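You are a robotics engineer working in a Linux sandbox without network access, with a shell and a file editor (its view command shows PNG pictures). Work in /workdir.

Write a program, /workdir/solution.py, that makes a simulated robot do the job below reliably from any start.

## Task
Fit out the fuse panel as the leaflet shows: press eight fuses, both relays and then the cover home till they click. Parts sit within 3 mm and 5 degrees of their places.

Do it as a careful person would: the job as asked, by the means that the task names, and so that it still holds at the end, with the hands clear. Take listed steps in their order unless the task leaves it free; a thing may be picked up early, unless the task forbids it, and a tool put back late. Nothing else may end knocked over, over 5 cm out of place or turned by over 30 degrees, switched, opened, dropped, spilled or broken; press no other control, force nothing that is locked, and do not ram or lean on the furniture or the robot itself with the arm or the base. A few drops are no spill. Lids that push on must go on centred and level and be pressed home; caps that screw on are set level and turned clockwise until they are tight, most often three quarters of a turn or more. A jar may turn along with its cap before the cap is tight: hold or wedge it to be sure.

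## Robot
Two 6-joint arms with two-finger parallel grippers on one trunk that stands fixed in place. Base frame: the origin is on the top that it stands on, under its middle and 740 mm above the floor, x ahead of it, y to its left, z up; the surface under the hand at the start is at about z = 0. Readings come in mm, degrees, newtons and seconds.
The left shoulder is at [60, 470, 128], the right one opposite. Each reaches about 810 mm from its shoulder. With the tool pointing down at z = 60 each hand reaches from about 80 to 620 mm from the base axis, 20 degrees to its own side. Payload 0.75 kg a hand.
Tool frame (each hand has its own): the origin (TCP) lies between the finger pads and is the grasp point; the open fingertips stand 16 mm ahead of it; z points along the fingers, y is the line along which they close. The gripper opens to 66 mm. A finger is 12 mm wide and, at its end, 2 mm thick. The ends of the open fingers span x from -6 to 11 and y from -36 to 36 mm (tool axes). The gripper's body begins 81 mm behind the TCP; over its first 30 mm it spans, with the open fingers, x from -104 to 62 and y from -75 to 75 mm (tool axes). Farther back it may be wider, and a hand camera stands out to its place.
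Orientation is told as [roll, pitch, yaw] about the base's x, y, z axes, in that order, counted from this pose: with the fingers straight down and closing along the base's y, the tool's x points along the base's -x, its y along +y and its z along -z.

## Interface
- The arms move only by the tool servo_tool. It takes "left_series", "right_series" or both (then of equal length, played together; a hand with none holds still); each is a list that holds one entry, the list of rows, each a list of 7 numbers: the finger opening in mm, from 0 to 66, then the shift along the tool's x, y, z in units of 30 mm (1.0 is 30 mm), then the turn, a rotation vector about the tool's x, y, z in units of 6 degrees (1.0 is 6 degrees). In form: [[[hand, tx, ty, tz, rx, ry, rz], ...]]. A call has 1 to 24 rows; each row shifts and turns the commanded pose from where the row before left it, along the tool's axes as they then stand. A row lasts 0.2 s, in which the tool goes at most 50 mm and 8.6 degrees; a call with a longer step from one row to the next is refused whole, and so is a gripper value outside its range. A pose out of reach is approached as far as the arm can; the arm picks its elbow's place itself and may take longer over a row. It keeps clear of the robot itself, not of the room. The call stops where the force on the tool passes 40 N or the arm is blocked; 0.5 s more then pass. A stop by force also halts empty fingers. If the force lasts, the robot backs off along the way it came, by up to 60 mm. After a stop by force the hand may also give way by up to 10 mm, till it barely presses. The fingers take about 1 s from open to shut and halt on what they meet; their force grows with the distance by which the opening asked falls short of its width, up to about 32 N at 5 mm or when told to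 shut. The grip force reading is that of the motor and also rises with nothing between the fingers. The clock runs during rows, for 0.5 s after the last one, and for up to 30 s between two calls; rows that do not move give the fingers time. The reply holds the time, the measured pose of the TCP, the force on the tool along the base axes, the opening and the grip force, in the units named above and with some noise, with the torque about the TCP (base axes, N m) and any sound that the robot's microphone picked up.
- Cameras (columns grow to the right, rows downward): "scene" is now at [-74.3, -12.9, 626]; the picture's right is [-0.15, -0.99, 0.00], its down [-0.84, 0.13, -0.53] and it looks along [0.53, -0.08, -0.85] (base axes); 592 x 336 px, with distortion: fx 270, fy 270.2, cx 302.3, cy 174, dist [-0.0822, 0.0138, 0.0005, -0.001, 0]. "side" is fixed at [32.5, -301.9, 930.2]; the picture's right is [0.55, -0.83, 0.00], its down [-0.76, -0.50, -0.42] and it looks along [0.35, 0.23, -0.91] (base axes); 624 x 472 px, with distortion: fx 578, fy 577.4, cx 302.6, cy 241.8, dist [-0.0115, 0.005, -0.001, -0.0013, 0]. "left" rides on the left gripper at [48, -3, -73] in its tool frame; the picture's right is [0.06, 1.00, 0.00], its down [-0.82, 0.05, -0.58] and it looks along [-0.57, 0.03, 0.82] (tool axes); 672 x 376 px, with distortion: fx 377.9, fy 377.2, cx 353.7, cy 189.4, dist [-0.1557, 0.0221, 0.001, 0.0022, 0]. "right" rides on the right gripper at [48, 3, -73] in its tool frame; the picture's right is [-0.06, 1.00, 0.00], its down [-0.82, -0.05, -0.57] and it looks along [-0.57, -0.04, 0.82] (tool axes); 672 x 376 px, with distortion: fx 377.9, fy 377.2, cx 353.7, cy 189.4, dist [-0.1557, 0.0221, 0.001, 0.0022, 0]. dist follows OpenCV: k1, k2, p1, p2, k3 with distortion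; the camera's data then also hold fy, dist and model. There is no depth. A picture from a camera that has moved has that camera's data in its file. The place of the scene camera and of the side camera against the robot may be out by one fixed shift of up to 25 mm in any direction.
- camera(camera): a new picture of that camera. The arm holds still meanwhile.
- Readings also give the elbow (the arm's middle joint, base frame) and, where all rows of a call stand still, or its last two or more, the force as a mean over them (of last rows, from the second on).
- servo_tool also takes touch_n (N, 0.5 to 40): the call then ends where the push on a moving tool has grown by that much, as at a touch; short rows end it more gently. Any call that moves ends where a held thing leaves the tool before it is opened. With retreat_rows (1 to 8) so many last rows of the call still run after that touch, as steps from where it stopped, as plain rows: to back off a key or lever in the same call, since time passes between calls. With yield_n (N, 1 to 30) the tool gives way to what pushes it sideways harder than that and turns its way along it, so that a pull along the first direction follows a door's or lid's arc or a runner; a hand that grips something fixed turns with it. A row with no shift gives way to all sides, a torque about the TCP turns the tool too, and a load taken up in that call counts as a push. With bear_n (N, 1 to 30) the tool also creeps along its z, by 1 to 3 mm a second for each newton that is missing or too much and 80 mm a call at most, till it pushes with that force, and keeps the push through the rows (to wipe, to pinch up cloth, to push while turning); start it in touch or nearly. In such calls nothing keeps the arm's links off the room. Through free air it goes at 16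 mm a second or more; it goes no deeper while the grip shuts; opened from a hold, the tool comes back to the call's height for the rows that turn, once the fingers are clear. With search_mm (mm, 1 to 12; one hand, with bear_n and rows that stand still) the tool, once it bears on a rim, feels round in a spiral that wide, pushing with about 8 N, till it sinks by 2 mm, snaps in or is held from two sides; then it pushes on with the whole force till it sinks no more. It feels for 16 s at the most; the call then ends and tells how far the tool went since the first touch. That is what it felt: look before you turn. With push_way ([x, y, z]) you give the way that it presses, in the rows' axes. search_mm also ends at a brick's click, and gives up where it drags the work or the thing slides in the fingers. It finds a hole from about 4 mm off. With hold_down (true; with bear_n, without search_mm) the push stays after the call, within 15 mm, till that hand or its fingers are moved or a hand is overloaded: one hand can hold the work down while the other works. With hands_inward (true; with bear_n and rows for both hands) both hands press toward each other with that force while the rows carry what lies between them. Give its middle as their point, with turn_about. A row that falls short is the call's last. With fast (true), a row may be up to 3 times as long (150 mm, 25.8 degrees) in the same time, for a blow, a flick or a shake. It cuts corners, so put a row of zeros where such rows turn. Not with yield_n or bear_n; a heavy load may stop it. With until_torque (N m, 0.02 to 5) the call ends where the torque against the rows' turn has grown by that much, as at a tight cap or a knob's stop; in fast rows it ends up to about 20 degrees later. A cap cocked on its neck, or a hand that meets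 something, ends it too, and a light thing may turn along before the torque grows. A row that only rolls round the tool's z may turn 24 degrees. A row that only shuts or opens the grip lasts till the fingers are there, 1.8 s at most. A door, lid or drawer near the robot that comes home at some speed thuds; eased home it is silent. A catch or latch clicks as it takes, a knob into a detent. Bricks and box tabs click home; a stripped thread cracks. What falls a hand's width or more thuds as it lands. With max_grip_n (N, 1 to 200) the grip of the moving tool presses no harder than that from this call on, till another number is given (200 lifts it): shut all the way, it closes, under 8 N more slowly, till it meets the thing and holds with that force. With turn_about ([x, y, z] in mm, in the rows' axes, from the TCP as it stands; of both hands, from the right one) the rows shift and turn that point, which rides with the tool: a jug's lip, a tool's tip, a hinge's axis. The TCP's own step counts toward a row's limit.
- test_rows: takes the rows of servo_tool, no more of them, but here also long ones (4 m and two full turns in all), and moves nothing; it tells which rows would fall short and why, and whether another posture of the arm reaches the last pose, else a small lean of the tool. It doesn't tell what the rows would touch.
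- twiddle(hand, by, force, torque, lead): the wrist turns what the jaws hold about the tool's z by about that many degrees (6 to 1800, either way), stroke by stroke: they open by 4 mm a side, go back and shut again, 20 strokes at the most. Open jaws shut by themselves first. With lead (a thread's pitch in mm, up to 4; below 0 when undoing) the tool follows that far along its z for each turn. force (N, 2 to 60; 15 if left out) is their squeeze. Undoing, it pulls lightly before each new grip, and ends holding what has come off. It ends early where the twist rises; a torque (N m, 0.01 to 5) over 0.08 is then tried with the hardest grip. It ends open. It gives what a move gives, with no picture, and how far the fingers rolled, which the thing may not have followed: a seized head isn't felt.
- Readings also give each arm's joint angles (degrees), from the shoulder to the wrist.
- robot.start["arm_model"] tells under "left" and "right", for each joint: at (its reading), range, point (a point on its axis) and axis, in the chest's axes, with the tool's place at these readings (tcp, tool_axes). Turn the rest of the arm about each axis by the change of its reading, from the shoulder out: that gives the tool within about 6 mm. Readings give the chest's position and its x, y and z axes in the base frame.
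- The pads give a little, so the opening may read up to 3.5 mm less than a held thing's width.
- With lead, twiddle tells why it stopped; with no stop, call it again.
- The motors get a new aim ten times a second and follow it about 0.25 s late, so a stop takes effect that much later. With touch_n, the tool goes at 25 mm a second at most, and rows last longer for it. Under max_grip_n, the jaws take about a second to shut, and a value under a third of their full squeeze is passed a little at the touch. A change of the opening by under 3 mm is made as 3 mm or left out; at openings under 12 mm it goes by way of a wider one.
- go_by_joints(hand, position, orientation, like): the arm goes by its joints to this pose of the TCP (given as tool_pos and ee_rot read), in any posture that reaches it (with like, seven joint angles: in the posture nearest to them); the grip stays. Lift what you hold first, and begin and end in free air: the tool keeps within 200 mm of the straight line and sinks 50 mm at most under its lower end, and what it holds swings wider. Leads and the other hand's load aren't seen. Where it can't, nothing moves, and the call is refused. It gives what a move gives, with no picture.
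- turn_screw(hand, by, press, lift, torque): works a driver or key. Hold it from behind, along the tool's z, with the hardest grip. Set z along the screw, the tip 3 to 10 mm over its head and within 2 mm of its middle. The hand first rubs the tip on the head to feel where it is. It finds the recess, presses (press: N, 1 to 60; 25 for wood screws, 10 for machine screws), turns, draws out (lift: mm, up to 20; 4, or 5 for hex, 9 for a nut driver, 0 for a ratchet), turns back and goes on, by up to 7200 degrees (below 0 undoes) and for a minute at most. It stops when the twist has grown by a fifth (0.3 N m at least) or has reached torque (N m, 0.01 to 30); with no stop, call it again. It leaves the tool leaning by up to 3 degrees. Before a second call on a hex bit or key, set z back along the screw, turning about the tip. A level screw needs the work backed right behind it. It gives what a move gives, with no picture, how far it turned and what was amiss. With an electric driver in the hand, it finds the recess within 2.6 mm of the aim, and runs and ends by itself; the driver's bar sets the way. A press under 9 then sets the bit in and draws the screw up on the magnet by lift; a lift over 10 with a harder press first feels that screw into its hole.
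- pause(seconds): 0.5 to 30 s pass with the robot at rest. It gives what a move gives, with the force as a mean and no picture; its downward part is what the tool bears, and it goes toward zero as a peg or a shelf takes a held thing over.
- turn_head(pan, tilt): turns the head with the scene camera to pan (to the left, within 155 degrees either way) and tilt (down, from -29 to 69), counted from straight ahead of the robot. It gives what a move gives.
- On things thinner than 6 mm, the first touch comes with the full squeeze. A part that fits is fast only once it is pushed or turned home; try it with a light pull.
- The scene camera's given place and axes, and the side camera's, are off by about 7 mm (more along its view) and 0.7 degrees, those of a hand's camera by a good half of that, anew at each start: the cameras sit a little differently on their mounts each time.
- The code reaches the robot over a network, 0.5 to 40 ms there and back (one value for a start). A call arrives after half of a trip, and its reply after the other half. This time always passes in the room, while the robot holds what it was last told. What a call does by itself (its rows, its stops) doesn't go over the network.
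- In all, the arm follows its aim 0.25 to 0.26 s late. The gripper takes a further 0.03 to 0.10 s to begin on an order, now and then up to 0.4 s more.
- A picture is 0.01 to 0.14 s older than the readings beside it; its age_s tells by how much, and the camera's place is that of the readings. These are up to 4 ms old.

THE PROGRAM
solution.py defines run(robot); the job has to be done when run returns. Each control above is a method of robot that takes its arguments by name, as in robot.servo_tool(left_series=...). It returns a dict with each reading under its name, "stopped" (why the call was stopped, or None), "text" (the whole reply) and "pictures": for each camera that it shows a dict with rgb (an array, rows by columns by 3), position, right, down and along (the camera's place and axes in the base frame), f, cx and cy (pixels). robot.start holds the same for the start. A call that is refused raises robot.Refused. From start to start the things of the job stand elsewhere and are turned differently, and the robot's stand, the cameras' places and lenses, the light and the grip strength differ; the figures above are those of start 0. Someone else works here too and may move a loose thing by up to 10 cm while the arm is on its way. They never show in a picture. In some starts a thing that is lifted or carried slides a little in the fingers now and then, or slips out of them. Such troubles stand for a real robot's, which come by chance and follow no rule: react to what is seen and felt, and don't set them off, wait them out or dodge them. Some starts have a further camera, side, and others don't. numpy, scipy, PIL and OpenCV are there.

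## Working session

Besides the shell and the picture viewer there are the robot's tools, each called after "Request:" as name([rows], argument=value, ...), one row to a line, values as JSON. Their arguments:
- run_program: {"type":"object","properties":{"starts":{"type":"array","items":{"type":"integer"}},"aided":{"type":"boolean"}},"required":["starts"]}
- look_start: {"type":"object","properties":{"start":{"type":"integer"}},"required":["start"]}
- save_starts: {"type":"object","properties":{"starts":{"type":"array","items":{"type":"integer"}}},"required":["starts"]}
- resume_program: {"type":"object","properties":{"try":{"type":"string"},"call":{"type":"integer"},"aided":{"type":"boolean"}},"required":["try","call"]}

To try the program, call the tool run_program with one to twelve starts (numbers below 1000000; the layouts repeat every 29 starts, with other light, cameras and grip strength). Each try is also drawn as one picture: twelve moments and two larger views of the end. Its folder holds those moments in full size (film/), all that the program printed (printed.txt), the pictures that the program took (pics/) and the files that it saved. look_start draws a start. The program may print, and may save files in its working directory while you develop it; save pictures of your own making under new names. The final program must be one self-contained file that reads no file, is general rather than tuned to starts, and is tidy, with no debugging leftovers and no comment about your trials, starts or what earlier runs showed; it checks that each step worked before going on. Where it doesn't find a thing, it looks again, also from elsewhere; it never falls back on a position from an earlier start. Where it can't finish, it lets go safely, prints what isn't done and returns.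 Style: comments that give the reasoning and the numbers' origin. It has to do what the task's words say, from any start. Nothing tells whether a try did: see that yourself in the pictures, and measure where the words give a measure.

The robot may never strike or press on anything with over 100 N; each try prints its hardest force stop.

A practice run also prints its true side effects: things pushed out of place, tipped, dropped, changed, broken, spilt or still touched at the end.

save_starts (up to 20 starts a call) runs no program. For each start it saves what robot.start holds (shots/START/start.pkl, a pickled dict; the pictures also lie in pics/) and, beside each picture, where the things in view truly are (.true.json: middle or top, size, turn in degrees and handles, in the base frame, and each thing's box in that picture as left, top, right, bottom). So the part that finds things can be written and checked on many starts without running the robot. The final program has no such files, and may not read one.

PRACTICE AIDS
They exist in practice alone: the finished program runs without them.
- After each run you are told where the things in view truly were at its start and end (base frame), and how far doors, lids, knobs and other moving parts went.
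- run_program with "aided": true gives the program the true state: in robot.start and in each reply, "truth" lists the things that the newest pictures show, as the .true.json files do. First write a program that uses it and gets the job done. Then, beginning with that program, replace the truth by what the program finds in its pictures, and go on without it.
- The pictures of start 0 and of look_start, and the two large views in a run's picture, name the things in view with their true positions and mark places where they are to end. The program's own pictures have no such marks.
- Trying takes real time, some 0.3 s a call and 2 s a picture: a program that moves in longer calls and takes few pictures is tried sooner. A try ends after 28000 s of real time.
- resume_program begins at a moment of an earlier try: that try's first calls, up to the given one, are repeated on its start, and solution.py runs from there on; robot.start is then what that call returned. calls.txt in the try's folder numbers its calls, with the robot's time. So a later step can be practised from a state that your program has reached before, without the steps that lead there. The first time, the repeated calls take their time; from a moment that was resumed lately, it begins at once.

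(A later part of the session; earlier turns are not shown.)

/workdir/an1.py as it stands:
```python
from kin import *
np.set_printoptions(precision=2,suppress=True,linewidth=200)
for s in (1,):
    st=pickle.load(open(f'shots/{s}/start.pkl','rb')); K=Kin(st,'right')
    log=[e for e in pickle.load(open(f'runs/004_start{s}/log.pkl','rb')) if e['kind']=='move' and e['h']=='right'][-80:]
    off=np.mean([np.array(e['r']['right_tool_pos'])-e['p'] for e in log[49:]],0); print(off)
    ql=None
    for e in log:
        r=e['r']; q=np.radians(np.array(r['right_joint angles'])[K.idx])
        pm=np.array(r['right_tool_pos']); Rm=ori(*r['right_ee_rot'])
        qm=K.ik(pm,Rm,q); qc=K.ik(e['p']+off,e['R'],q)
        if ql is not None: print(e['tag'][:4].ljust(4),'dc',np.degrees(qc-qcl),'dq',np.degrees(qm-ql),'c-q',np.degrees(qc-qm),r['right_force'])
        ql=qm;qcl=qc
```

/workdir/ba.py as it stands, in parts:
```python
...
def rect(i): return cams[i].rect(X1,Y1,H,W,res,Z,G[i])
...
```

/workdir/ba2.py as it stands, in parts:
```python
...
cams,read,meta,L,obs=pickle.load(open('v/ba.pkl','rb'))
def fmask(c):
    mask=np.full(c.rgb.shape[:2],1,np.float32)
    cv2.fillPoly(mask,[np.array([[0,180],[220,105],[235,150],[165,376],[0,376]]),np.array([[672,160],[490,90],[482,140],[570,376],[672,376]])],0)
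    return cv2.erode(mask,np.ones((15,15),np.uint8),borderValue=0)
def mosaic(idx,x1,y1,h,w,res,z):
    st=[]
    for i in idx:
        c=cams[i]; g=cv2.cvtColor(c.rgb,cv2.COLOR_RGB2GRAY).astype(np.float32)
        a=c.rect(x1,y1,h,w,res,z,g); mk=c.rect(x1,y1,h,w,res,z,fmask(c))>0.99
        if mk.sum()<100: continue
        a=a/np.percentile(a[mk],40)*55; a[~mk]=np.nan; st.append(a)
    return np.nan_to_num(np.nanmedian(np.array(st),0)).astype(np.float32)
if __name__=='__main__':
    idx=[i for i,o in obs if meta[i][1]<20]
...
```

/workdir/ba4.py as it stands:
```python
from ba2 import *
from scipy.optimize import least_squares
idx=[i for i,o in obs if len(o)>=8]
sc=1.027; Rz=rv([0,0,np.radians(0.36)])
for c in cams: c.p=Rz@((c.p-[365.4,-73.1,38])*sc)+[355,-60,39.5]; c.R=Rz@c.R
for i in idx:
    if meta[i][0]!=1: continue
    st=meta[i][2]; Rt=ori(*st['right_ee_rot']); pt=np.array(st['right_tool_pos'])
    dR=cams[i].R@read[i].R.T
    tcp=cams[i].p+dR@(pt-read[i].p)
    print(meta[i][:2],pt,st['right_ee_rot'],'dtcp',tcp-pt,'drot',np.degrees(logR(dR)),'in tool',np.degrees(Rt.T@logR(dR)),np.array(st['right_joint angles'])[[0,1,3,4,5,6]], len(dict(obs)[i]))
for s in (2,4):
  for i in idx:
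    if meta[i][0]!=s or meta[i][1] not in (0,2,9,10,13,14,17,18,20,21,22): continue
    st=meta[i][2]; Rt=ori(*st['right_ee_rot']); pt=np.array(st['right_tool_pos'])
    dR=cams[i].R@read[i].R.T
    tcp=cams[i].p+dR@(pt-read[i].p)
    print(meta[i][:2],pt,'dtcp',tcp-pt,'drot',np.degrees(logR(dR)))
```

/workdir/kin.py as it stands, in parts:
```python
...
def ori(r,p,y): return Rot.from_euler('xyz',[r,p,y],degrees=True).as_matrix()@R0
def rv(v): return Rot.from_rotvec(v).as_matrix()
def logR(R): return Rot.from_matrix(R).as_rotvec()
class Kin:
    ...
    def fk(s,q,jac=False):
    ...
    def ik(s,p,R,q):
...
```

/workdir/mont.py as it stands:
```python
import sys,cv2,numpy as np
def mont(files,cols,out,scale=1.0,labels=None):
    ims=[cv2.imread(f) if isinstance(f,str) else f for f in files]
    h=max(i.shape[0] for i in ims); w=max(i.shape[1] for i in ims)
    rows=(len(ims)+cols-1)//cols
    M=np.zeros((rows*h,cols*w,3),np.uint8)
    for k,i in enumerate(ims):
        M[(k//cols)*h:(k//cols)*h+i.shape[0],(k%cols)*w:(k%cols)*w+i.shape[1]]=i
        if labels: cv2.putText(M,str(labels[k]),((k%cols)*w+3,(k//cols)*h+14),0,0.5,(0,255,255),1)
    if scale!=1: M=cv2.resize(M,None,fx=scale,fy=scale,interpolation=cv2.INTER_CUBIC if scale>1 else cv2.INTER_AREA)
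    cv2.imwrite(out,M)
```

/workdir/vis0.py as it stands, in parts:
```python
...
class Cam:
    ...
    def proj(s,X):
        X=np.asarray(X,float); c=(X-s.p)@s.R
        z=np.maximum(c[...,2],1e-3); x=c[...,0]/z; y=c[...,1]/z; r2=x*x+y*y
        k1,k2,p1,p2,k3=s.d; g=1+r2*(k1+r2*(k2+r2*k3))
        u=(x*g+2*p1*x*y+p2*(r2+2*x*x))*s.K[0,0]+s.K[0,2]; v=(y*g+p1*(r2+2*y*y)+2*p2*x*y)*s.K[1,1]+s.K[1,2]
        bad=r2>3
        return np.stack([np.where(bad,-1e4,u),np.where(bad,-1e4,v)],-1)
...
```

```bash
cd /workdir; cat > ba5.py <<'E'
from ba2 import *
from scipy.optimize import least_squares
idx=[i for i,o in obs if len(o)>=10]
Rz=rv([0,0,np.radians(0.36)])
data={}
for s in (1,2,4):
    st0=pickle.load(open(f'shots/{s}/start.pkl','rb')); K=Kin(st0,'right'); D=[]
    ii=[i for i in idx if meta[i][0]==s]
    Ts=[(ori(*meta[i][2]['right_ee_rot']).T@read[i].R, ori(*meta[i][2]['right_ee_rot']).T@(read[i].p-meta[i][2]['right_tool_pos'])) for i in ii]
    Rc=Rot.from_matrix([t[0] for t in Ts]).mean().as_matrix(); pc=np.mean([t[1] for t in Ts],0)
    print(pc,np.std([t[1] for t in Ts],0),Rc.T.round(4).tolist())
    for i in ii:
        Rt=read[i].R@Rc.T; pt=read[i].p-Rt@pc
        q=K.ik(pt,Rt,np.radians(np.array(meta[i][2]['right_joint angles'])[K.idx]))
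        _,_,J=K.fk(q,True)
        # gravity levers: hand's mass at 120 mm behind the TCP
        com=pt-120*Rt[:,2]; Jc=J[:3]+np.cross(J[3:].T,com-pt).T
        D.append((q,Jc[2],Rz@(cams[i].p-[365.4,-73.1,38]),Rz@cams[i].R,meta[i][1]))
    data[s]=(K,Rc,pc,D)
def f(x,flex=True):
    out=[]
    for n,s in enumerate(data):
        K,Rc,pc,D=data[s]; y=x[5+18*n:5+18*n+18]
        for q,lev,p,R,k in D:
            pt,Rt=K.fk(q+y[:6]/57.3-flex*y[12:18]*lev/500/57.3)
            pm=pt+Rt@(pc+y[6:9]); Rm=Rt@rv(y[9:12]/57.3)@Rc
            Rp=rv([0,0,x[4]/57.3]); pp=Rp@p*x[3]+x[:3]; RR=Rp@R
            look=np.array([0,0,100.])
            out+=list((pm+Rm@look)-(pp+RR@look))+list(np.degrees(logR(Rm@RR.T))*2)
        out+=list(y*np.r_[[.1]*6,[.1]*3,[.6]*3,[.1]*6]*0.5)
    return np.array(out)
for flex in (0,1):
    x0=np.r_[355,-60,39.5,1.027,0,np.zeros(54)]
    r=least_squares(f,x0,args=(flex,),loss='soft_l1',f_scale=0.3,max_nfev=30); print(r.x[:5],'%.4f'%r.x[3]); print(r.x[5:].reshape(3,18))
    k=0
    for s in data:
        n=len(data[s][3]); e=r.fun[k:k+6*n].reshape(n,6); k+=6*n+18; print(s,e.std(0))
        if flex and s==1:
            for d,ee in zip(data[s][3],e): print(d[4],ee)
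E
time python3 ba5.py
```

```text
[ 47.69   3.7  -73.94] [0.49 0.44 0.23] [[-0.0598, 0.9982, -0.0014], [-0.8159, -0.0497, -0.576], [-0.575, -0.0333, 0.8175]]
[ 48.15   1.62 -74.  ] [0.35 0.32 0.19] [[-0.0599, 0.9982, -0.0024], [-0.816, -0.0504, -0.5758], [-0.5749, -0.0325, 0.8176]]
[ 47.26   2.99 -74.59] [0.38 0.58 0.25] [[-0.0591, 0.9982, 0.0002], [-0.8163, -0.0482, -0.5756], [-0.5746, -0.0342, 0.8177]]
[356.41 -58.38  40.26   1.01   0.04] 1.0140
[[ 0.04 -0.32  0.38  1.23 -1.34  0.96  1.05  5.66 -0.01 -0.09 -0.39 -2.74  0.   -0.   -0.   -0.    0.   -0.  ]
 [ 0.77  1.9  -1.82 -2.16  0.29  1.69 -1.24  2.75 -0.54  0.12 -0.03 -0.4  -0.   -0.    0.    0.    0.    0.  ]
 [ 0.52  0.24 -0.49 -1.14 -0.22 -2.65  0.39 -0.46 -8.23  0.13 -0.12 -1.46  0.    0.    0.    0.    0.    0.  ]]
1 [0.49 0.6  0.54 0.18 0.31 0.15]
2 [0.87 0.16 0.65 0.05 0.12 0.08]
4 [0.32 0.34 0.27 0.19 0.29 0.15]
[355.18 -60.04  39.95   1.01   0.15] 1.0070
[[ 0.12 -0.43  0.49  1.29 -1.26  0.61  0.34  3.9   1.31 -0.14 -0.47 -2.42  0.    0.11 -0.21  0.45 -0.1   0.  ]
 [ 0.68  1.75 -1.03 -1.86 -0.01  1.21 -0.65  1.82 -0.23  0.18 -0.41 -0.34  0.    0.05 -0.36  0.2  -0.04 -0.  ]
 [ 0.48 -0.14 -0.47 -1.17  0.21 -2.63 -0.81 -1.15 -4.8  -0.01 -0.17 -1.56  0.    0.18 -0.1   0.78  0.6   0.  ]]
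1 [1.05 0.87 0.61 0.2  0.34 0.13]
0 [ 0.45  0.93  1.31 -0.15  0.12  0.05]
1 [ 0.77  1.26  0.54 -0.11  0.    0.03]
2 [-0.63  0.16 -0.12  0.04  0.06  0.01]
3 [ 0.35 -0.42  0.52  0.13  0.03 -0.05]
4 [ 0.28  0.1  -2.07 -0.63  1.15 -0.14]
6 [ 0.59  1.32 -0.14 -0.02  0.06 -0.01]
7 [-1.16 -0.09 -1.51 -0.34  0.56 -0.07]
9 [ 0.66 -0.51  0.2  -0.02  0.04  0.24]
10 [ 0.05 -1.37 -0.63  0.04 -0.12  0.13]
11 [ 0.08 -0.46 -0.68 -0.05 -0.17  0.17]
12 [ 0.9  -1.84 -0.45 -0.1  -0.19  0.32]
13 [ 2.2   0.64 -0.01 -0.1   0.44  0.18]
14 [ 1.95  2.48 -0.39 -0.47  0.69  0.22]
15 [ 2.69  1.39  0.05 -0.33  0.68  0.03]
16 [ 0.52 -0.58 -0.08  0.08  0.06  0.25]
17 [-1.8  -0.1  -0.15 -0.25 -0.45  0.19]
18 [-3.07  2.13 -0.22 -0.77 -0.64  0.27]
19 [-0.18 -0.2   0.15  0.03  0.05  0.06]
20 [ 0.06  0.14  0.29 -0.1  -0.05 -0.09]
21 [ 0.09  0.14  0.25  0.04 -0.14 -0.04]
22 [-0.21  0.15 -0.16 -0.03 -0.13 -0.08]
23 [-0.23 -0.11 -0.07 -0.08 -0.02 -0.12]
24 [ 0.09  0.36  0.6   0.02  0.01 -0.12]
25 [-0.12  0.45  0.3  -0.04 -0.14 -0.04]
26 [-0.21 -0.02  0.06 -0.07  0.03 -0.07]
27 [ 0.05 -0.04  0.25 -0.08  0.04 -0.06]
28 [-0.   -0.02  0.17  0.02 -0.01 -0.07]
29 [-0.12  0.14  0.36 -0.08  0.01 -0.08]
30 [ 0.05  0.08  0.31 -0.08  0.07 -0.1 ]
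31 [-0.1   0.01  0.05 -0.06 -0.08 -0.05]
2 [0.87 0.3  0.41 0.1  0.16 0.09]
4 [0.5  0.45 0.33 0.15 0.18 0.21]
real	0m21.958s
user	0m26.210s
sys	0m0.084s
```

```bash
cd /workdir; sed -i 's/,loss=.soft_l1.,f_scale=0.3,max_nfev=30/,method="lm"/' ba5.py; sed -i 's/^    for i in ii:$/    if s==1: print(np.c_[[meta[i][1] for i in ii],[t[1] for t in Ts],[np.degrees(logR(Rc.T@t[0])) for t in Ts]][:22])\n    for i in ii:/' ba5.py; time python3 ba5.py
```

```text
[ 47.69   3.7  -73.94] [0.49 0.44 0.23] [[-0.0598, 0.9982, -0.0014], [-0.8159, -0.0497, -0.576], [-0.575, -0.0333, 0.8175]]
[[  0.    47.95   3.89 -74.46  -0.02   0.04   0.02]
 [  1.    47.76   4.14 -73.88   0.01  -0.02  -0.06]
 [  2.    47.81   3.96 -73.94  -0.02   0.    -0.05]
 [  3.    48.14   3.8  -74.08   0.     0.08   0.04]
 [  4.    47.42   3.83 -73.19   0.09   0.     0.05]
 [  6.    47.95   3.93 -74.06  -0.02   0.02  -0.04]
 [  7.    48.2    3.77 -74.21  -0.07   0.06  -0.08]
 [  9.    47.08   3.84 -73.98   0.02   0.01   0.03]
 [ 10.    47.41   3.55 -73.92   0.01  -0.03   0.09]
 [ 11.    47.42   3.7  -73.92  -0.02   0.02   0.04]
 [ 12.    46.71   3.76 -73.5   -0.01  -0.02   0.09]
 [ 13.    46.46   3.19 -73.96  -0.02  -0.11  -0.03]
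 [ 14.    46.79   2.45 -73.93  -0.05  -0.12  -0.01]
 [ 15.    47.04   2.18 -74.1   -0.02  -0.12  -0.03]
 [ 16.    47.17   3.85 -73.77   0.02   0.03   0.01]
 [ 17.    48.2    3.63 -74.12   0.08  -0.05   0.08]
 [ 18.    48.83   3.12 -74.01   0.16   0.01  -0.  ]
 [ 19.    47.73   4.2  -73.92   0.02  -0.02   0.05]
 [ 20.    47.72   3.83 -73.94  -0.01   0.04  -0.01]
 [ 21.    47.98   3.77 -73.86  -0.05   0.01  -0.06]
 [ 22.    47.89   3.88 -73.62   0.    -0.01  -0.01]
 [ 23.    47.81   3.71 -73.66   0.02   0.02   0.04]]
[ 48.15   1.62 -74.  ] [0.35 0.32 0.19] [[-0.0599, 0.9982, -0.0024], [-0.816, -0.0504, -0.5758], [-0.5749, -0.0325, 0.8176]]
[ 47.26   2.99 -74.59] [0.38 0.58 0.25] [[-0.0591, 0.9982, 0.0002], [-0.8163, -0.0482, -0.5756], [-0.5746, -0.0342, 0.8177]]
[350.18 -54.24  40.74   1.02   1.05] 1.0199
[[ 0.9  -0.39  0.38  1.14 -1.24 -1.66  1.15  7.93 -0.66 -0.09 -0.38 -0.23  0.    0.    0.    0.    0.    0.  ]
 [ 1.41  1.49 -1.79 -2.    0.41  1.24 -2.09  4.16  1.99  0.54  0.04 -0.06  0.    0.    0.    0.    0.    0.  ]
 [ 1.43  0.2  -0.47 -1.26 -0.15 -4.11  0.78  0.23 -9.34  0.03 -0.07 -0.12  0.    0.    0.    0.    0.    0.  ]]
1 [0.47 0.54 0.53 0.22 0.32 0.14]
2 [0.53 0.33 0.38 0.14 0.36 0.27]
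4 [0.27 0.31 0.22 0.21 0.24 0.09]
[354.87 -57.97  40.6    1.02   0.39] 1.0238
[[  0.15  -1.02   1.42   1.37  -1.39  -1.8    1.48   8.39  -0.2    0.    -0.34  -0.24   0.     0.4   -1.45   4.51  -0.95  -0.  ]
 [  0.92   3.34  -0.13  -2.41   0.37   1.25  -1.97   3.52  -0.69   0.12  -0.48  -0.05   0.    -1.72  -2.52  -7.44  -3.41  -0.01]
 [  0.79   0.45   0.11  -1.34  -0.21  -4.13   1.24  -0.1  -10.44  -0.02  -0.24  -0.11   0.    -0.22  -0.79  -2.78  -0.99   0.  ]]
1 [0.37 0.44 0.5  0.21 0.32 0.1 ]
0 [ 0.46  0.74  0.53 -0.22 -0.03  0.03]
1 [ 0.55  1.06  0.43 -0.2  -0.14  0.04]
2 [-0.67 -0.16 -0.12 -0.05 -0.05 -0.04]
3 [-0.44  0.12  0.74  0.04 -0.04  0.07]
4 [-0.44  0.28 -1.8  -0.76  1.07 -0.15]
6 [ 1.08  0.77  0.37 -0.13 -0.13  0.02]
7 [-0.82 -0.52 -1.04 -0.45  0.39 -0.11]
9 [ 0.32  0.15 -0.01  0.22  0.14  0.25]
10 [ 0.21 -0.69 -0.2   0.24  0.03  0.11]
11 [ 0.51 -0.41 -0.17  0.16  0.01  0.17]
12 [ 0.42 -1.3  -0.85  0.07  0.49  0.02]
13 [0.54 0.07 0.13 0.02 0.29 0.17]
14 [ 0.09  0.42 -0.28 -0.24  0.26  0.2 ]
15 [-0.15 -0.12  0.06 -0.12  0.72  0.05]
16 [ 0.19  0.08 -0.15  0.32  0.17  0.25]
17 [-0.04 -0.01  0.    0.23 -0.19  0.2 ]
18 [-0.21  0.61 -0.09 -0.03 -0.48  0.28]
19 [-0.05  0.03  0.06  0.08 -0.06  0.15]
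20 [ 0.13  0.07  0.29 -0.2  -0.21  0.02]
21 [ 0.03  0.07  0.27 -0.07 -0.3   0.05]
22 [-0.2   0.09 -0.07 -0.14 -0.28  0.03]
23 [-0.09 -0.17  0.05 -0.19 -0.17 -0.  ]
24 [ 0.19  0.27  0.64 -0.08 -0.16 -0.01]
25 [ 0.04  0.27  0.31 -0.14 -0.32  0.06]
26 [-0.07 -0.14  0.17 -0.18 -0.13  0.04]
27 [ 0.12 -0.06  0.38 -0.19 -0.11  0.06]
28 [ 0.06 -0.07  0.23 -0.09 -0.17  0.04]
29 [-0.05  0.1   0.32 -0.18 -0.15  0.02]
30 [ 0.11  0.01  0.3  -0.19 -0.1   0.01]
31 [-0.03 -0.08  0.12 -0.17 -0.25  0.07]
2 [0.4  0.27 0.16 0.14 0.32 0.11]
4 [0.16 0.24 0.15 0.19 0.22 0.1 ]
real	0m15.670s
user	0m15.782s
sys	0m0.084s
```

```bash
cd /workdir; cat > ba6.py <<'E'
from ba2 import *
from mont import mont
idx=[i for i,o in obs if len(o)>=10 and meta[i][1]<20]
sc=1.027; Rz=rv([0,0,np.radians(0.36)])
for c in cams: c.p=Rz@((c.p-[365.4,-73.1,38])*sc)+[355,-60,40]; c.R=Rz@c.R
def rects(x1,y1,h,w,res,z):
    out=[]
    for i in idx:
        c=cams[i]; g=cv2.cvtColor(c.rgb,cv2.COLOR_RGB2GRAY).astype(np.float32)
        a=c.rect(x1,y1,h,w,res,z,g); mk=c.rect(x1,y1,h,w,res,z,fmask(c))>0.99
        if mk.mean()>0.99: out.append((i,a))
    return out
def tri(x,y,z,r=9):
    # patch-based triangulation of a feature on a level surface
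    for it in range(3):
        R=rects(x+r,y+r,2*r*5,2*r*5,5,z)
        if len(R)<3: return None
        nz=lambda a:(a-a.mean())/a.std()
        best=None
        for zz in z+np.arange(-2,2.01,0.1):
            A=np.array([nz(cams[i].rect(x+r,y+r,2*r*5,2*r*5,5,zz,cv2.cvtColor(cams[i].rgb,cv2.COLOR_RGB2GRAY).astype(np.float32))) for i,_ in R]); v=A.var(0).mean()
            if best is None or v<best[0]: best=(v,zz,A.mean(0))
        z=best[1]
    return len(R),best
ims=[]
for x,y,z,r in [(410,45,10,8),(300,-165,10,8),(410,-165,10,8),(300,45,10,8),(371,-239,18,14),(407,-239,18,14),(299,-239,18,14),(263,-239,18,14),(446,-239,18,16),(466,-219,18,10),(244,-219,18,10)]:
    t=tri(x,y,z,r)
    if t is None: print(x,y,None); continue
    print(x,y,t[0],t[1][:2]); a=cv2.resize(np.clip(t[1][2]*50+128,0,255).astype(np.uint8),None,fx=2,fy=2); a=cv2.cvtColor(a,cv2.COLOR_GRAY2BGR)
    for k in range(0,2*r+1,2): a[k*10:k*10+1,:8 if k!=r else None]=(0,0,255); a[:8 if k!=r else None,k*10:k*10+1]=(0,0,255)
    cv2.putText(a,f'{x},{y}',(10,20),0,0.5,(0,255,255)); ims.append(a)
mont(ims,4,'v/a.png')
E
time python3 ba6.py
```

```text
410 45 8 (np.float32(0.55024797), np.float64(16.00000000000001))
300 -165 17 (np.float32(0.5842157), np.float64(16.00000000000001))
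410 -165 12 (np.float32(0.4676948), np.float64(16.00000000000001))
300 45 11 (np.float32(0.46345246), np.float64(15.00000000000001))
371 -239 4 (np.float32(0.028278342), np.float64(16.4))
407 -239 4 (np.float32(0.020465685), np.float64(16.1))
299 -239 10 (np.float32(0.08005817), np.float64(16.300000000000004))
263 -239 9 (np.float32(0.045351), np.float64(16.800000000000004))
446 -239 3 (np.float32(0.3123147), np.float64(15.300000000000002))
466 -219 None
244 -219 6 (np.float32(0.05403506), np.float64(17.800000000000004))
real	0m8.581s
user	0m7.366s
sys	0m3.712s
```

View /workdir/v/a.png

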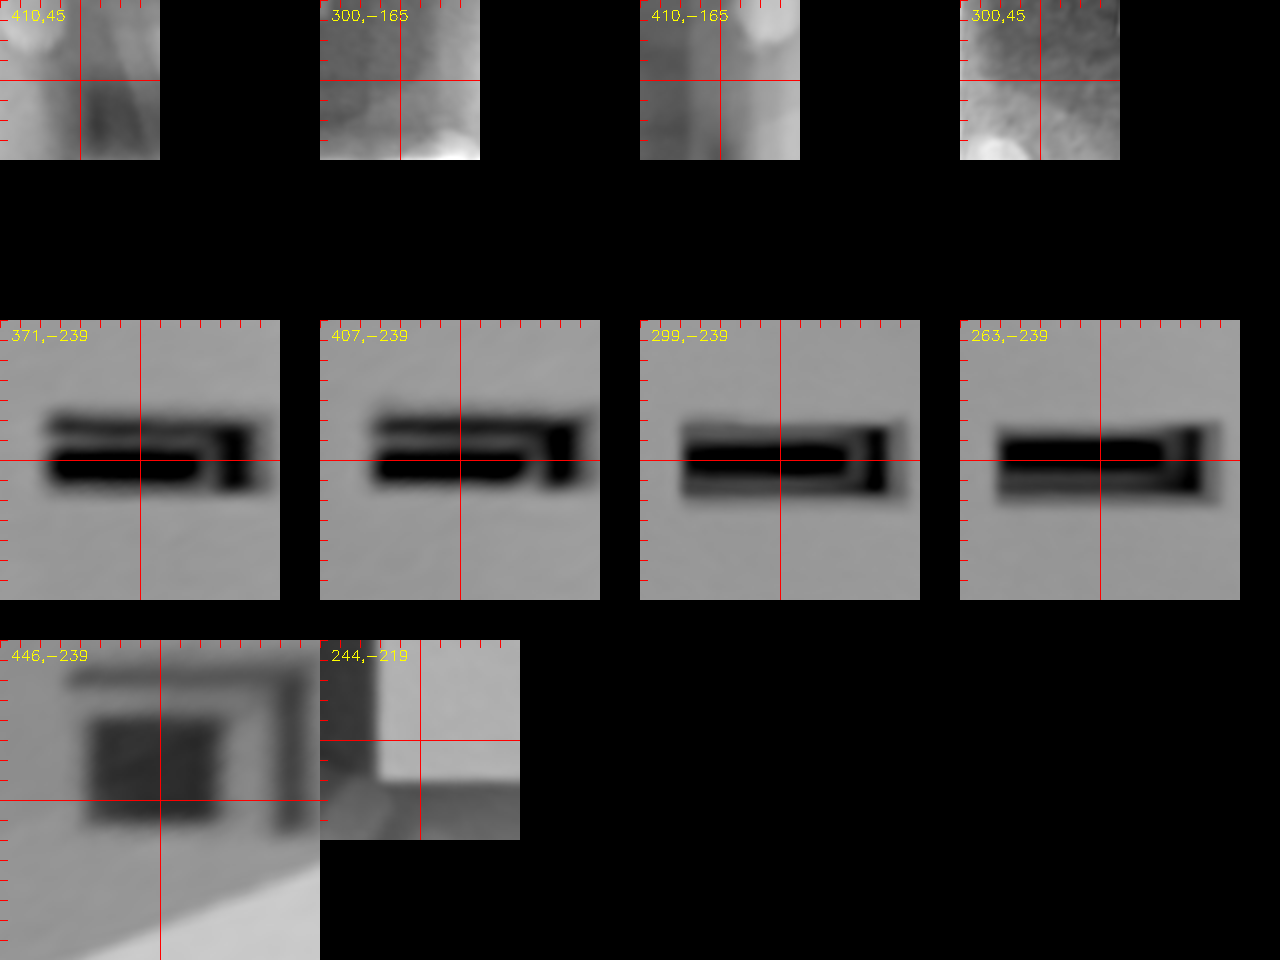

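```bash
cd /workdir; cat > ba7.py <<'E'
from ba2 import *
from mont import mont
idx=[i for i,o in obs if len(o)>=10 and meta[i][1]<20]
sc=1.0265; Rz=rv([0,0,np.radians(0.37)])
for c in cams: c.p=Rz@((c.p-[365.4,-73.1,38])*sc)+[0,0,40.1]; c.R=Rz@c.R
pickle.dump((cams,read,meta,idx),open('v/cams.pkl','wb'))
if __name__=='__main__':
    M=mosaic(idx,60,104,1200,2080,10,40.0)
    def edge(p,c,sg,w=8):
        g=np.gradient(cv2.GaussianBlur(p[None],(0,0),1.5)[0])*sg; c=int(c); k=np.argmax(g[c-w:c+w+1])+c-w
        return k+(g[k+1]-g[k-1])/(2*(2*g[k]-g[k+1]-g[k-1]))
    print('plate y',[104-edge(M[r:r+100].mean(0),100,-1,15)/10 for r in (200,550,950)],[104-edge(M[r:r+100].mean(0),1980,-1,15)/10 for r in (200,550,950)])
    print('plate x',[60-edge(M[:,r:r+100].mean(1),90,-1,15)/10 for r in (200,950,1800)],[60-edge(M[:,r:r+100].mean(1),1110,-1,15)/10 for r in (200,950,1800)])
    V=cv2.cvtColor(np.clip((M-20)*4,0,255).astype(np.uint8),cv2.COLOR_GRAY2BGR)
    def P(x,y): return (int(round((104-y)*160)),int(round((60-x)*160)))
    for x in (30,-17):
        for y,hw,hh in [(72,10.9,3.9),(39,10.9,3.9),(6,10.9,3.9),(-27,10.9,3.9),(-68,12.7,8.9)]:
            for sx in(1,-1):
                for sy in (1,-1): cv2.circle(V,P(x+sx*hh,y+sy*hw),30,(0,0,255),-1,cv2.LINE_AA,4)
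    cv2.imwrite('v/a.png',V[150:1000,150:1950])
    ims=[]
    def box(im,c,lo,hi,col,S):
        import itertools
        C=np.array(list(itertools.product(*zip(lo,hi))),float)
        for a,b in itertools.combinations(range(8),2):
            if bin(a^b).count('1')==1:
                uv=(c.proj(np.linspace(C[a],C[b],20))+0.5)*S-0.5
                cv2.polylines(im,[(uv*16).astype(np.int32)],False,col,1,cv2.LINE_AA,4)
    for k in (9,10,14,17):
        c=cams[k]; S=1.4; im=cv2.resize(cv2.cvtColor(np.clip(c.rgb*1.6,0,255).astype(np.uint8),cv2.COLOR_RGB2BGR),None,fx=S,fy=S,interpolation=cv2.INTER_CUBIC)
        box(im,c,(-51,-94,28),(51,94,40),(0,0,255),S); box(im,c,(-55,-98,10),(55,98,28),(0,255,0),S); box(im,c,(-68,-112,0),(68,112,10),(255,0,0),S)
        ims.append(cv2.rotate(im,cv2.ROTATE_180))
    mont(ims,2,'v/b.png')
E
time python3 ba7.py
```

```text
plate y [np.float64(95.83450813293457), np.float64(94.59349869266153), np.float64(94.73341200947762)] [np.float64(-93.86319211125374), np.float64(-93.83196124434471), np.float64(-93.62718294560909)]
plate x [np.float64(50.36363497078419), np.float64(50.99741080421954), np.float64(51.63126634657383)] [np.float64(-50.85753959715366), np.float64(-50.88457573652268), np.float64(-50.83721735775471)]
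real	0m13.655s
user	0m10.473s
sys	0m4.150s
```

View /workdir/v/a.png

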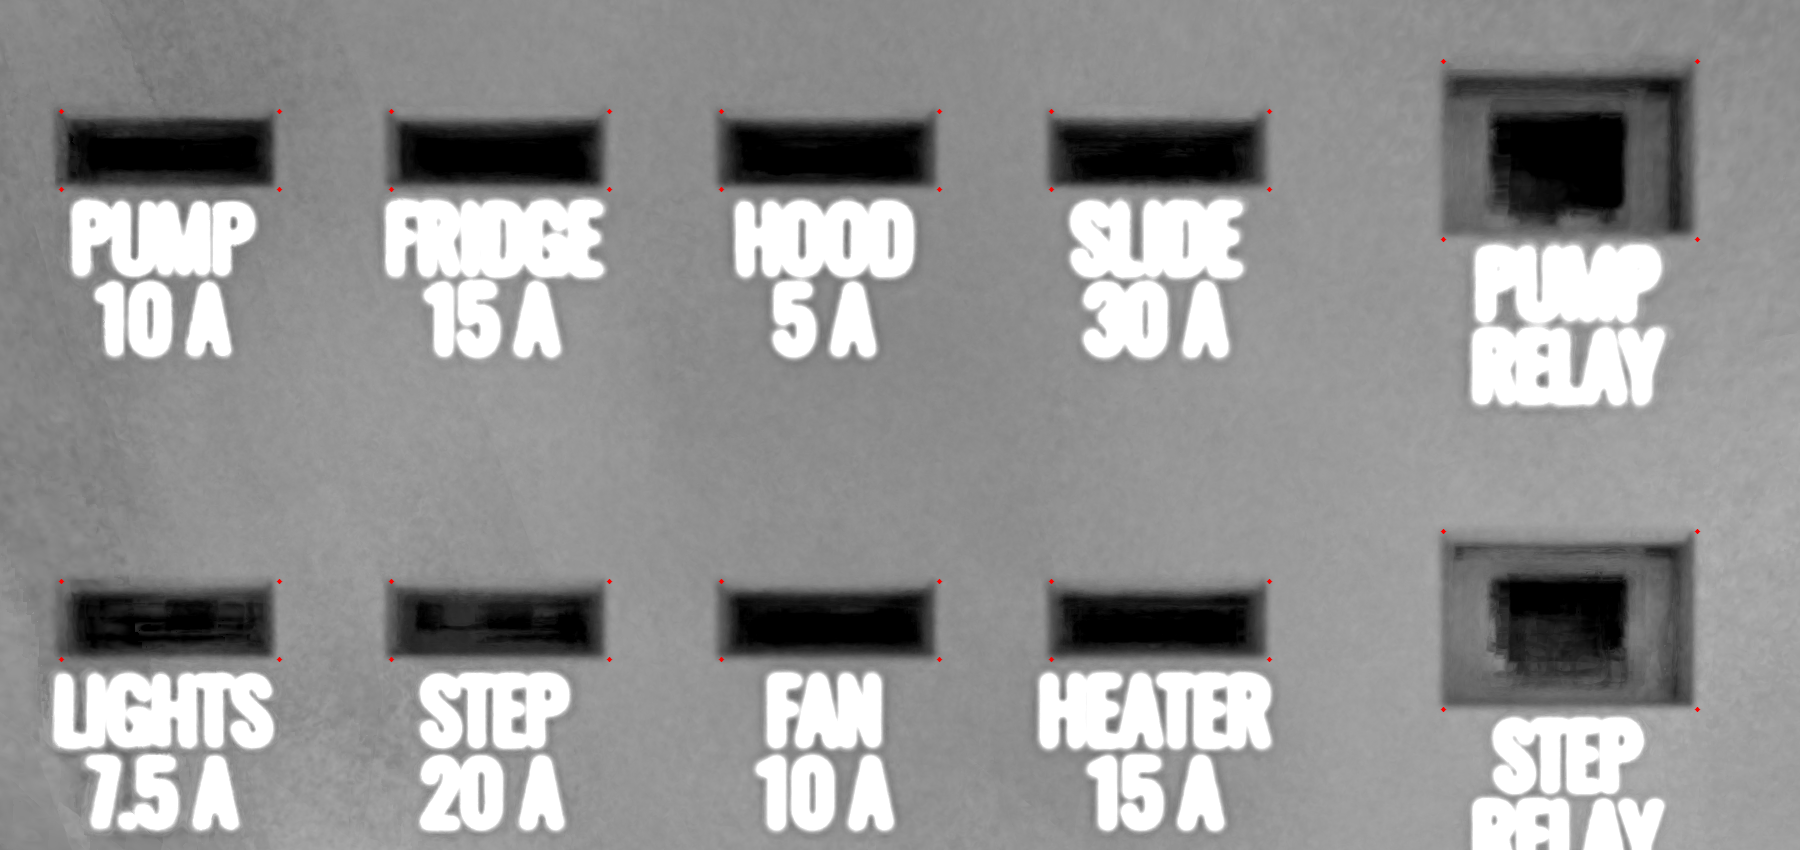

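View /workdir/v/b.png

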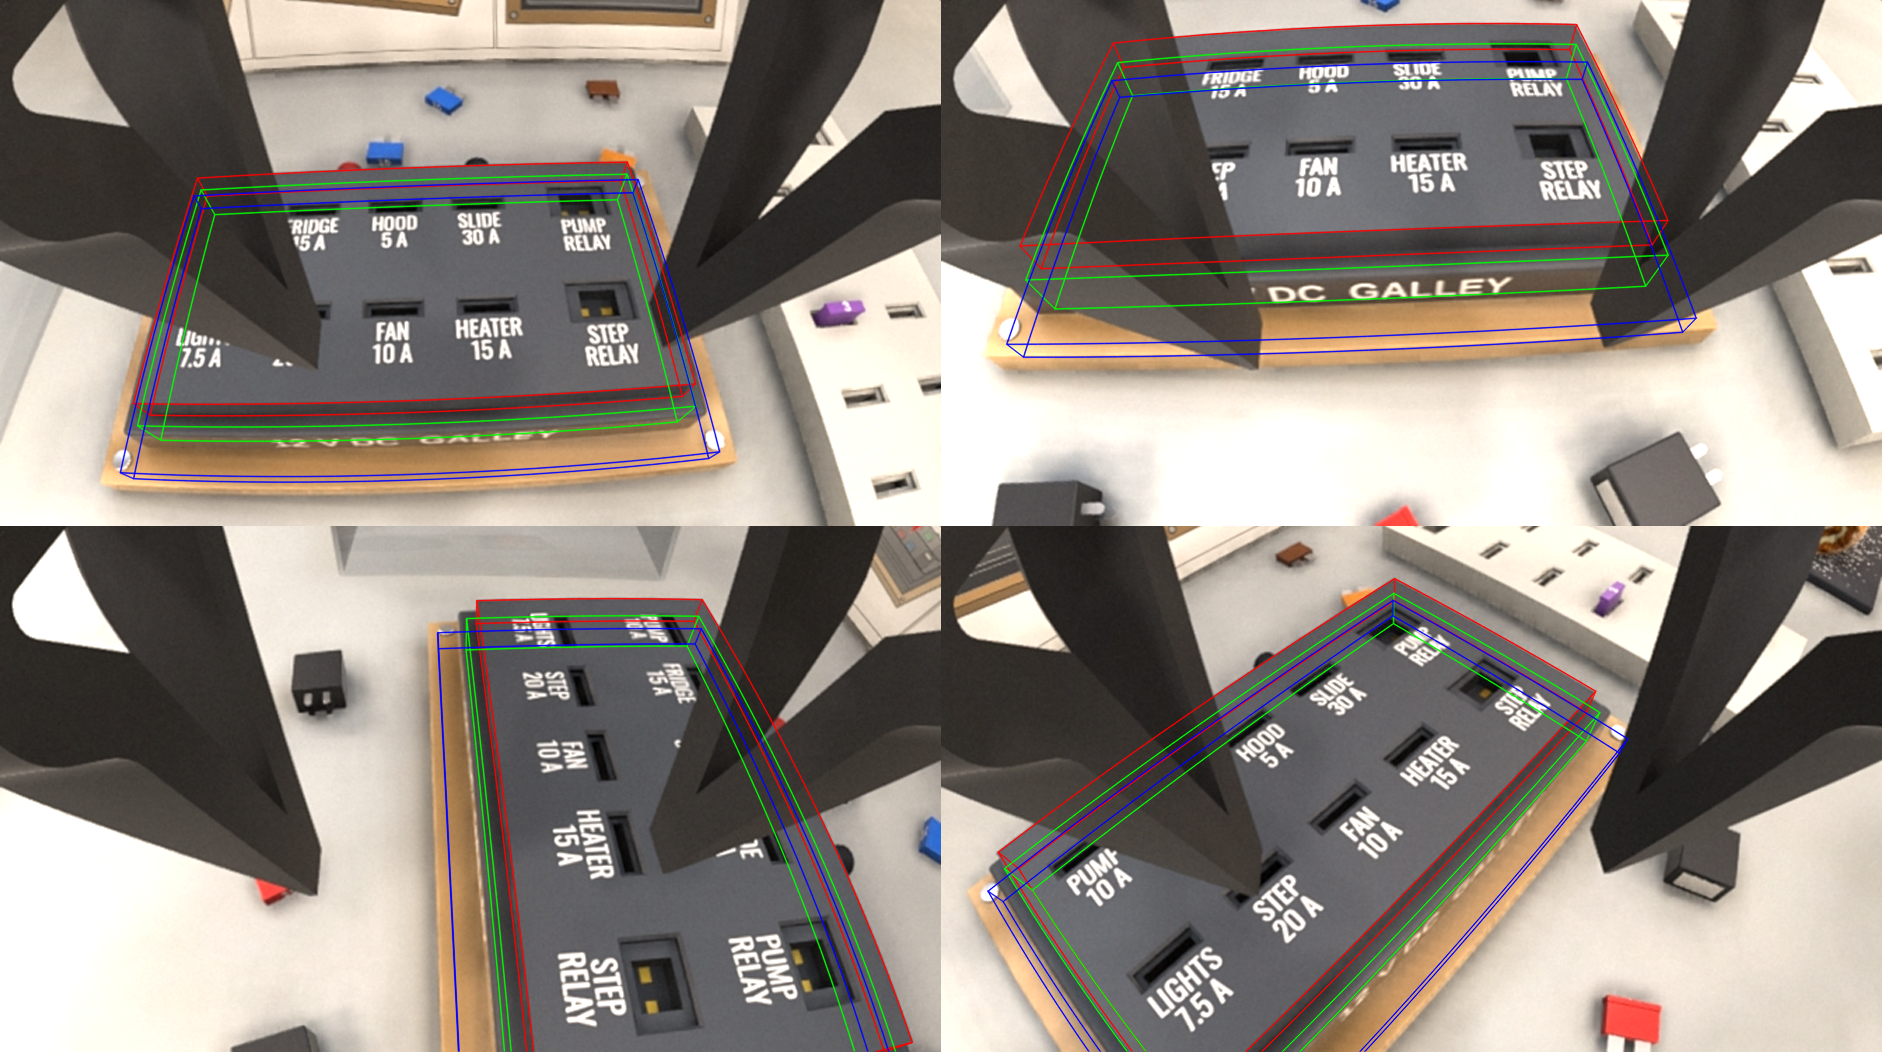

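```bash
mkdir -p /workdir/src /workdir/old; cd /workdir; mv an1.py ba.py ba3.py ba4.py ba5.py ba6.py old/; cat > src/a_geom.py <<'E'
import cv2
import numpy as np
from scipy import ndimage
from scipy.spatial.transform import Rotation

# ---------------------------------------------------------------- geometry
# Lengths are in mm and angles in radians unless a name says otherwise. A pose is a 4 x 4 matrix.

DEG = np.pi / 180
X, Y, Z = np.eye(3)


def vec(*values):
    return np.array(values, float)


def rot(rotvec):
    return cv2.Rodrigues(np.asarray(rotvec, float))[0]


def rotvec(matrix):
    return Rotation.from_matrix(matrix).as_rotvec()


def pose(matrix=np.eye(3), place=(0, 0, 0)):
    result = np.eye(4)
    result[:3, :3] = matrix
    result[:3, 3] = place
    return result


def flat_pose(x, y, yaw, z=0.0):
    return pose(rot(Z * yaw), (x, y, z))


def inv(p):
    return pose(p[:3, :3].T, -p[:3, :3].T @ p[:3, 3])


def apply(p, points):
    return np.asarray(points, float) @ p[:3, :3].T + p[:3, 3]


def shifted(p, shift):
    return pose(p[:3, :3], p[:3, 3] + shift)


def nudged(p, step):
    """The pose shifted by step[:3] and turned by step[3:], both along its own axes."""
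    return p @ pose(rot(step[3:]), step[:3])


def difference(a, b):
    """The step for which nudged(a, step) is b."""
    d = inv(a) @ b
    return np.r_[d[:3, 3], rotvec(d[:3, :3])]


def yaw_of(p):
    return np.arctan2(p[1, 0], p[0, 0])


def wrap(angle, period=2 * np.pi):
    return (angle + period / 2) % period - period / 2


def norm(v):
    return np.linalg.norm(v, axis=-1)


def pointing_down(yaw=0.0, lean=0.0):
    """Tool axes with the fingers down; lean > 0 lifts the side of the hand's camera."""
    return rot(Z * yaw) @ rot(Y * (np.pi + lean))


def solve(residuals, start, steps, rounds=8, soft=None):
    """Gauss-Newton with numeric slopes; residuals beyond `soft` lose their weight (Cauchy)."""
    x = np.array(start, float)
    steps = np.broadcast_to(steps, x.shape)
    for _ in range(rounds):
        r = residuals(x)
        slopes = np.array([residuals(x + d) - r for d in np.diag(steps)]).T
        weight = np.ones_like(r) if soft is None else 1 / np.sqrt(1 + (r / soft) ** 2)
        change = np.linalg.lstsq(slopes * weight[:, None], -r * weight, rcond=None)[0]
        x += change * steps
        if np.abs(change).max() < 0.1:
            break
    return x

E
cat > src/b_arm.py <<'E'

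# ---------------------------------------------------------------- arms

class Chain:
    """One arm as waist, shoulder, elbow and a roll-pitch-roll wrist, with sizes from arm_model.

    Joint values are those of the right arm; the left one, its mirror image, counts three of them
    the other way round.
    """

    def __init__(self, model, chest):
        used = [0, 1, 3, 4, 5, 6]
        points = np.array(model["point"])[used]
        mirror = np.sign(model["axis"][0][2])
        self.shoulder = points[1] + chest
        upper, fore = points[2] - points[1], points[4] - points[2]
        self.lengths = norm(upper), norm(fore), norm(model["tcp"] - points[4])
        self.crank = np.arccos(upper[2] / norm(upper)) * np.sign(upper[:2] @ fore[:2]) - model["at"][1] * DEG
        limits = np.array(model["range"])[used] * vec(mirror, 1, 1, mirror, 1, mirror)[:, None] * DEG
        self.low, self.high = limits.min(1), limits.max(1)

    def elbow(self, q):
        return self.shoulder + rot(Z * q[0]) @ rot(Y * (q[1] + self.crank)) @ Z * self.lengths[0]

    def forward(self, q):
        fore = rot(Z * q[0]) @ rot(Y * (q[1] + q[2]))
        axes = fore @ rot(Z * q[3]) @ rot(Y * q[4]) @ rot(Z * q[5])
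        return pose(axes, self.elbow(q) + fore[:, 2] * self.lengths[1] + axes[:, 2] * self.lengths[2])

    def joints(self, p):
        """Joint values with the elbow up and the wrist bent down; a wrist out of reach is pulled in."""
        upper, fore, hand = self.lengths
        wrist = p[:3, 3] - p[:3, 2] * hand - self.shoulder
        span = min(norm(wrist), upper + fore - 1e-6)
        slope = np.arctan2(norm(wrist[:2]), wrist[2])
        at_shoulder = np.arccos(np.clip((upper ** 2 + span ** 2 - fore ** 2) / (2 * upper * span), -1, 1))
        at_wrist = np.arccos(np.clip((fore ** 2 + span ** 2 - upper ** 2) / (2 * fore * span), -1, 1))
        waist, lift = np.arctan2(wrist[1], wrist[0]), slope - at_shoulder - self.crank
        m = (rot(Z * waist) @ rot(Y * (slope + at_wrist))).T @ p[:3, :3]
        return vec(waist, lift, slope + at_wrist - lift, np.arctan2(m[1, 2], m[0, 2]),
                   np.arccos(np.clip(m[2, 2], -1, 1)), np.arctan2(m[2, 1], -m[2, 0]))

    def margin(self, q):
        """How far the joints are from their stops, a stretched elbow and a straight wrist."""
        return min((q - self.low).min(), (self.high - q).min(), q[2] - self.crank - 14 * DEG, q[4] - 15 * DEG)

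E
cat > src/x_exp.py <<'E'
import pickle
class A:
    SLACK=vec(0.2,0.6,0.6,0.3,0.35,0.25)*DEG
    def __init__(s,robot,h):
        s.robot=robot;s.h=h;s.chain=Chain(robot.start['arm_model'][h],robot.start['chest position']); s.read(robot.start); s.cmd=s.pose; s.gap=66
    def read(s,r):
        s.r=r; s.pose=pose(Rotation.from_euler('xyz',r[s.h+'_ee_rot'],degrees=True).as_matrix()@pointing_down(),r[s.h+'_tool_pos']); s.q=s.chain.joints(s.pose)
    def play(s,poses,gap=None,**kw):
        if gap is not None: s.gap=gap
        rows=[]
        for p in poses:
            d=difference(s.cmd,p); rows.append([float(s.gap),*map(float,d[:3]/30),*map(float,d[3:]/DEG/6)]); s.cmd=p
        for k in range(0,len(rows),24):
            s.read(s.robot.servo_tool(**{s.h+'_series':[rows[k:k+24]]},**kw))
            if s.r['stopped']: print('stopped',s.r['stopped'])
    def swing(s,p,gap=None,hold=0):
        a=s.chain.joints(s.cmd); b=s.chain.joints(p); assert s.chain.margin(b)>0,(b/DEG)
        n=int(max(2,np.abs(b-a).sum()/DEG/10,np.abs(b-a)[3:].sum()/DEG/7))
        while True:
            P=[s.chain.forward(a+(b-a)*t) for t in np.linspace(0,1,n+1)]
            D=np.array([difference(u,v) for u,v in zip(P,P[1:])])
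            if norm(D[:,:3]).max()<40 and norm(D[:,3:]).max()<8*DEG: break
            n+=1
        s.play(P[1:]+[p]*hold,gap)
    def sync(s):
        e=Rotation.from_matrix(s.pose[:3,:3]@pointing_down().T).as_euler('xyz',degrees=True)
        s.cmd=s.pose; s.read(s.robot.go_by_joints(hand=s.h,position=s.pose[:3,3].tolist(),orientation=e.tolist()))
def run(robot):
    np.set_printoptions(precision=2,suppress=True,linewidth=200)
    L,R=A(robot,'left'),A(robot,'right'); log=[]
    print(R.q/DEG,robot.start['right_joint angles'],L.q/DEG,robot.start['left_joint angles'],R.chain.lengths,R.chain.crank/DEG,L.chain.crank/DEG,file=open('log.txt','w'))
    def pic(c,tag):
        r=robot.camera(camera=c); log.append(dict(kind='pic',tag=tag,c=c,pic=r['pictures'][c],R=R.pose,L=L.pose,gap=R.gap))
    L.sync();R.sync()
    L.swing(pose(pointing_down(-75*DEG,-50*DEG),(260,10,190)))
    pl=(230,-170,130)
    for yaw,gap in [(0,66),(0,0),(90,0),(90,20),(90,66),(180,20),(135,20)]:
        R.swing(pose(pointing_down(yaw*DEG),pl),gap,hold=6); pic('left',(yaw,gap)); pic('right',(yaw,gap))
    pl=(240,-90,170)
    for yaw,gap in [(180,20),(90,20),(0,20)]:
        R.swing(pose(pointing_down(yaw*DEG),pl),gap,hold=3); pic('left',(yaw,gap))
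    L.swing(pose(pointing_down(),(330,400,260)))
    # fine positioning with inverse dead-band
    rng=np.random.default_rng(1)
    for base in (pose(pointing_down(np.pi,45*DEG),(385,-20,75)),pose(pointing_down(np.pi,45*DEG),(338,-120,75)),pose(pointing_down(0,-45*DEG),(200,-170,60))):
        R.swing(shifted(base,Z*60),22); R.swing(base,hold=2); pic('right','ins')
        for k in range(24):
            tgt=R.chain.joints(nudged(base,np.r_[rng.normal(0,1.5,3),rng.normal(0,0.005,3)])) if k%3==0 else tgt
            q0=R.q; dq=tgt-q0
            qc=tgt+A.SLACK*np.clip(dq/(0.06*DEG),-1,1)*0.9
            R.play([R.chain.forward(qc)]*(1+k//12*2))
            log.append(dict(kind='fine',q0=q0,tgt=tgt,qc=qc,q=R.q,r=R.r,err=R.pose[:3,3]-R.chain.forward(tgt)[:3,3]))
        R.swing(shifted(base,Z*90))
    pickle.dump(log,open('log.pkl','wb'))
E
cat src/a_geom.py src/b_arm.py src/x_exp.py > solution.py; python3 - <<'E'
import pickle,numpy as np
from solution import *
np.set_printoptions(precision=1,suppress=True)
for s in (0,5):
  st=pickle.load(open(f'shots/{s}/start.pkl','rb'))
  class Rb: start=st
  L,R=A(Rb,'left'),A(Rb,'right')
  print(R.q/DEG,st['right_joint angles'],L.q/DEG,st['left_joint angles'],R.chain.lengths,R.chain.crank/DEG,L.chain.crank/DEG, np.abs(R.chain.forward(R.q)-R.pose).max())
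print(L.chain.joints(pose(pointing_down(-75*DEG,-50*DEG),(260,10,190)))/DEG)
for base in (pose(pointing_down(np.pi,45*DEG),(385,-20,75)),pose(pointing_down(np.pi,45*DEG),(338,-228,75)),pose(pointing_down(np.pi,45*DEG),(385,62,55)),pose(pointing_down(0,-45*DEG),(200,-170,60)),pose(pointing_down(np.pi),(230,-170,130))): print(R.chain.joints(base)/DEG, base[:3,2])
E
```

```text
[ 7.6 -1.8 87.1 -0.1 95.4  7.5] [7.6, -1.7, 0.0, 87.0, -0.1, 95.5, 7.5] [-56.5  47.7  15.4  -0.2 117.8 -56.1] [56.5, 47.7, 0.0, 15.4, 0.2, 117.8, 56.1] (np.float64(305.88850910094675), np.float64(300.0306151045256), np.float64(199.71985379525992)) 11.222543432743793 11.227121059049418 1.1368683772161603e-13
[  5.1 -17.6 104.    0.1  94.2   5. ] [5.0, -17.6, 0.0, 104.0, 0.1, 94.3, 4.9] [ 0.1 -3.8 91.4 -0.1 93.4  0.1] [-0.1, -3.9, 0.0, 91.4, 0.1, 93.4, -0.2] (np.float64(305.8869889354564), np.float64(299.9124705643298), np.float64(199.7122179537346)) 11.242553303958067 11.230563755661738 5.684341886080802e-14
[-62.8   2.2 108.8 -26.   21.7  32.3]
[ 67.8  33.5  81.9 -51.3  56.9 -85.7] [ 0.7 -0.  -0.7]
[ 60.5   1.  133.7 -67.2  41.9 -68.1] [ 0.7 -0.  -0.7]
[ 70.9  51.5  52.4 -46.6  66.8 -93.4] [ 0.7 -0.  -0.7]
[ 90.2   6.7 129.9 -55.4  59.2 126.9] [ 0.7  0.  -0.7]
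[  60.4    0.4  108.7    0.    70.9 -119.6] [-0.  0. -1.]
```

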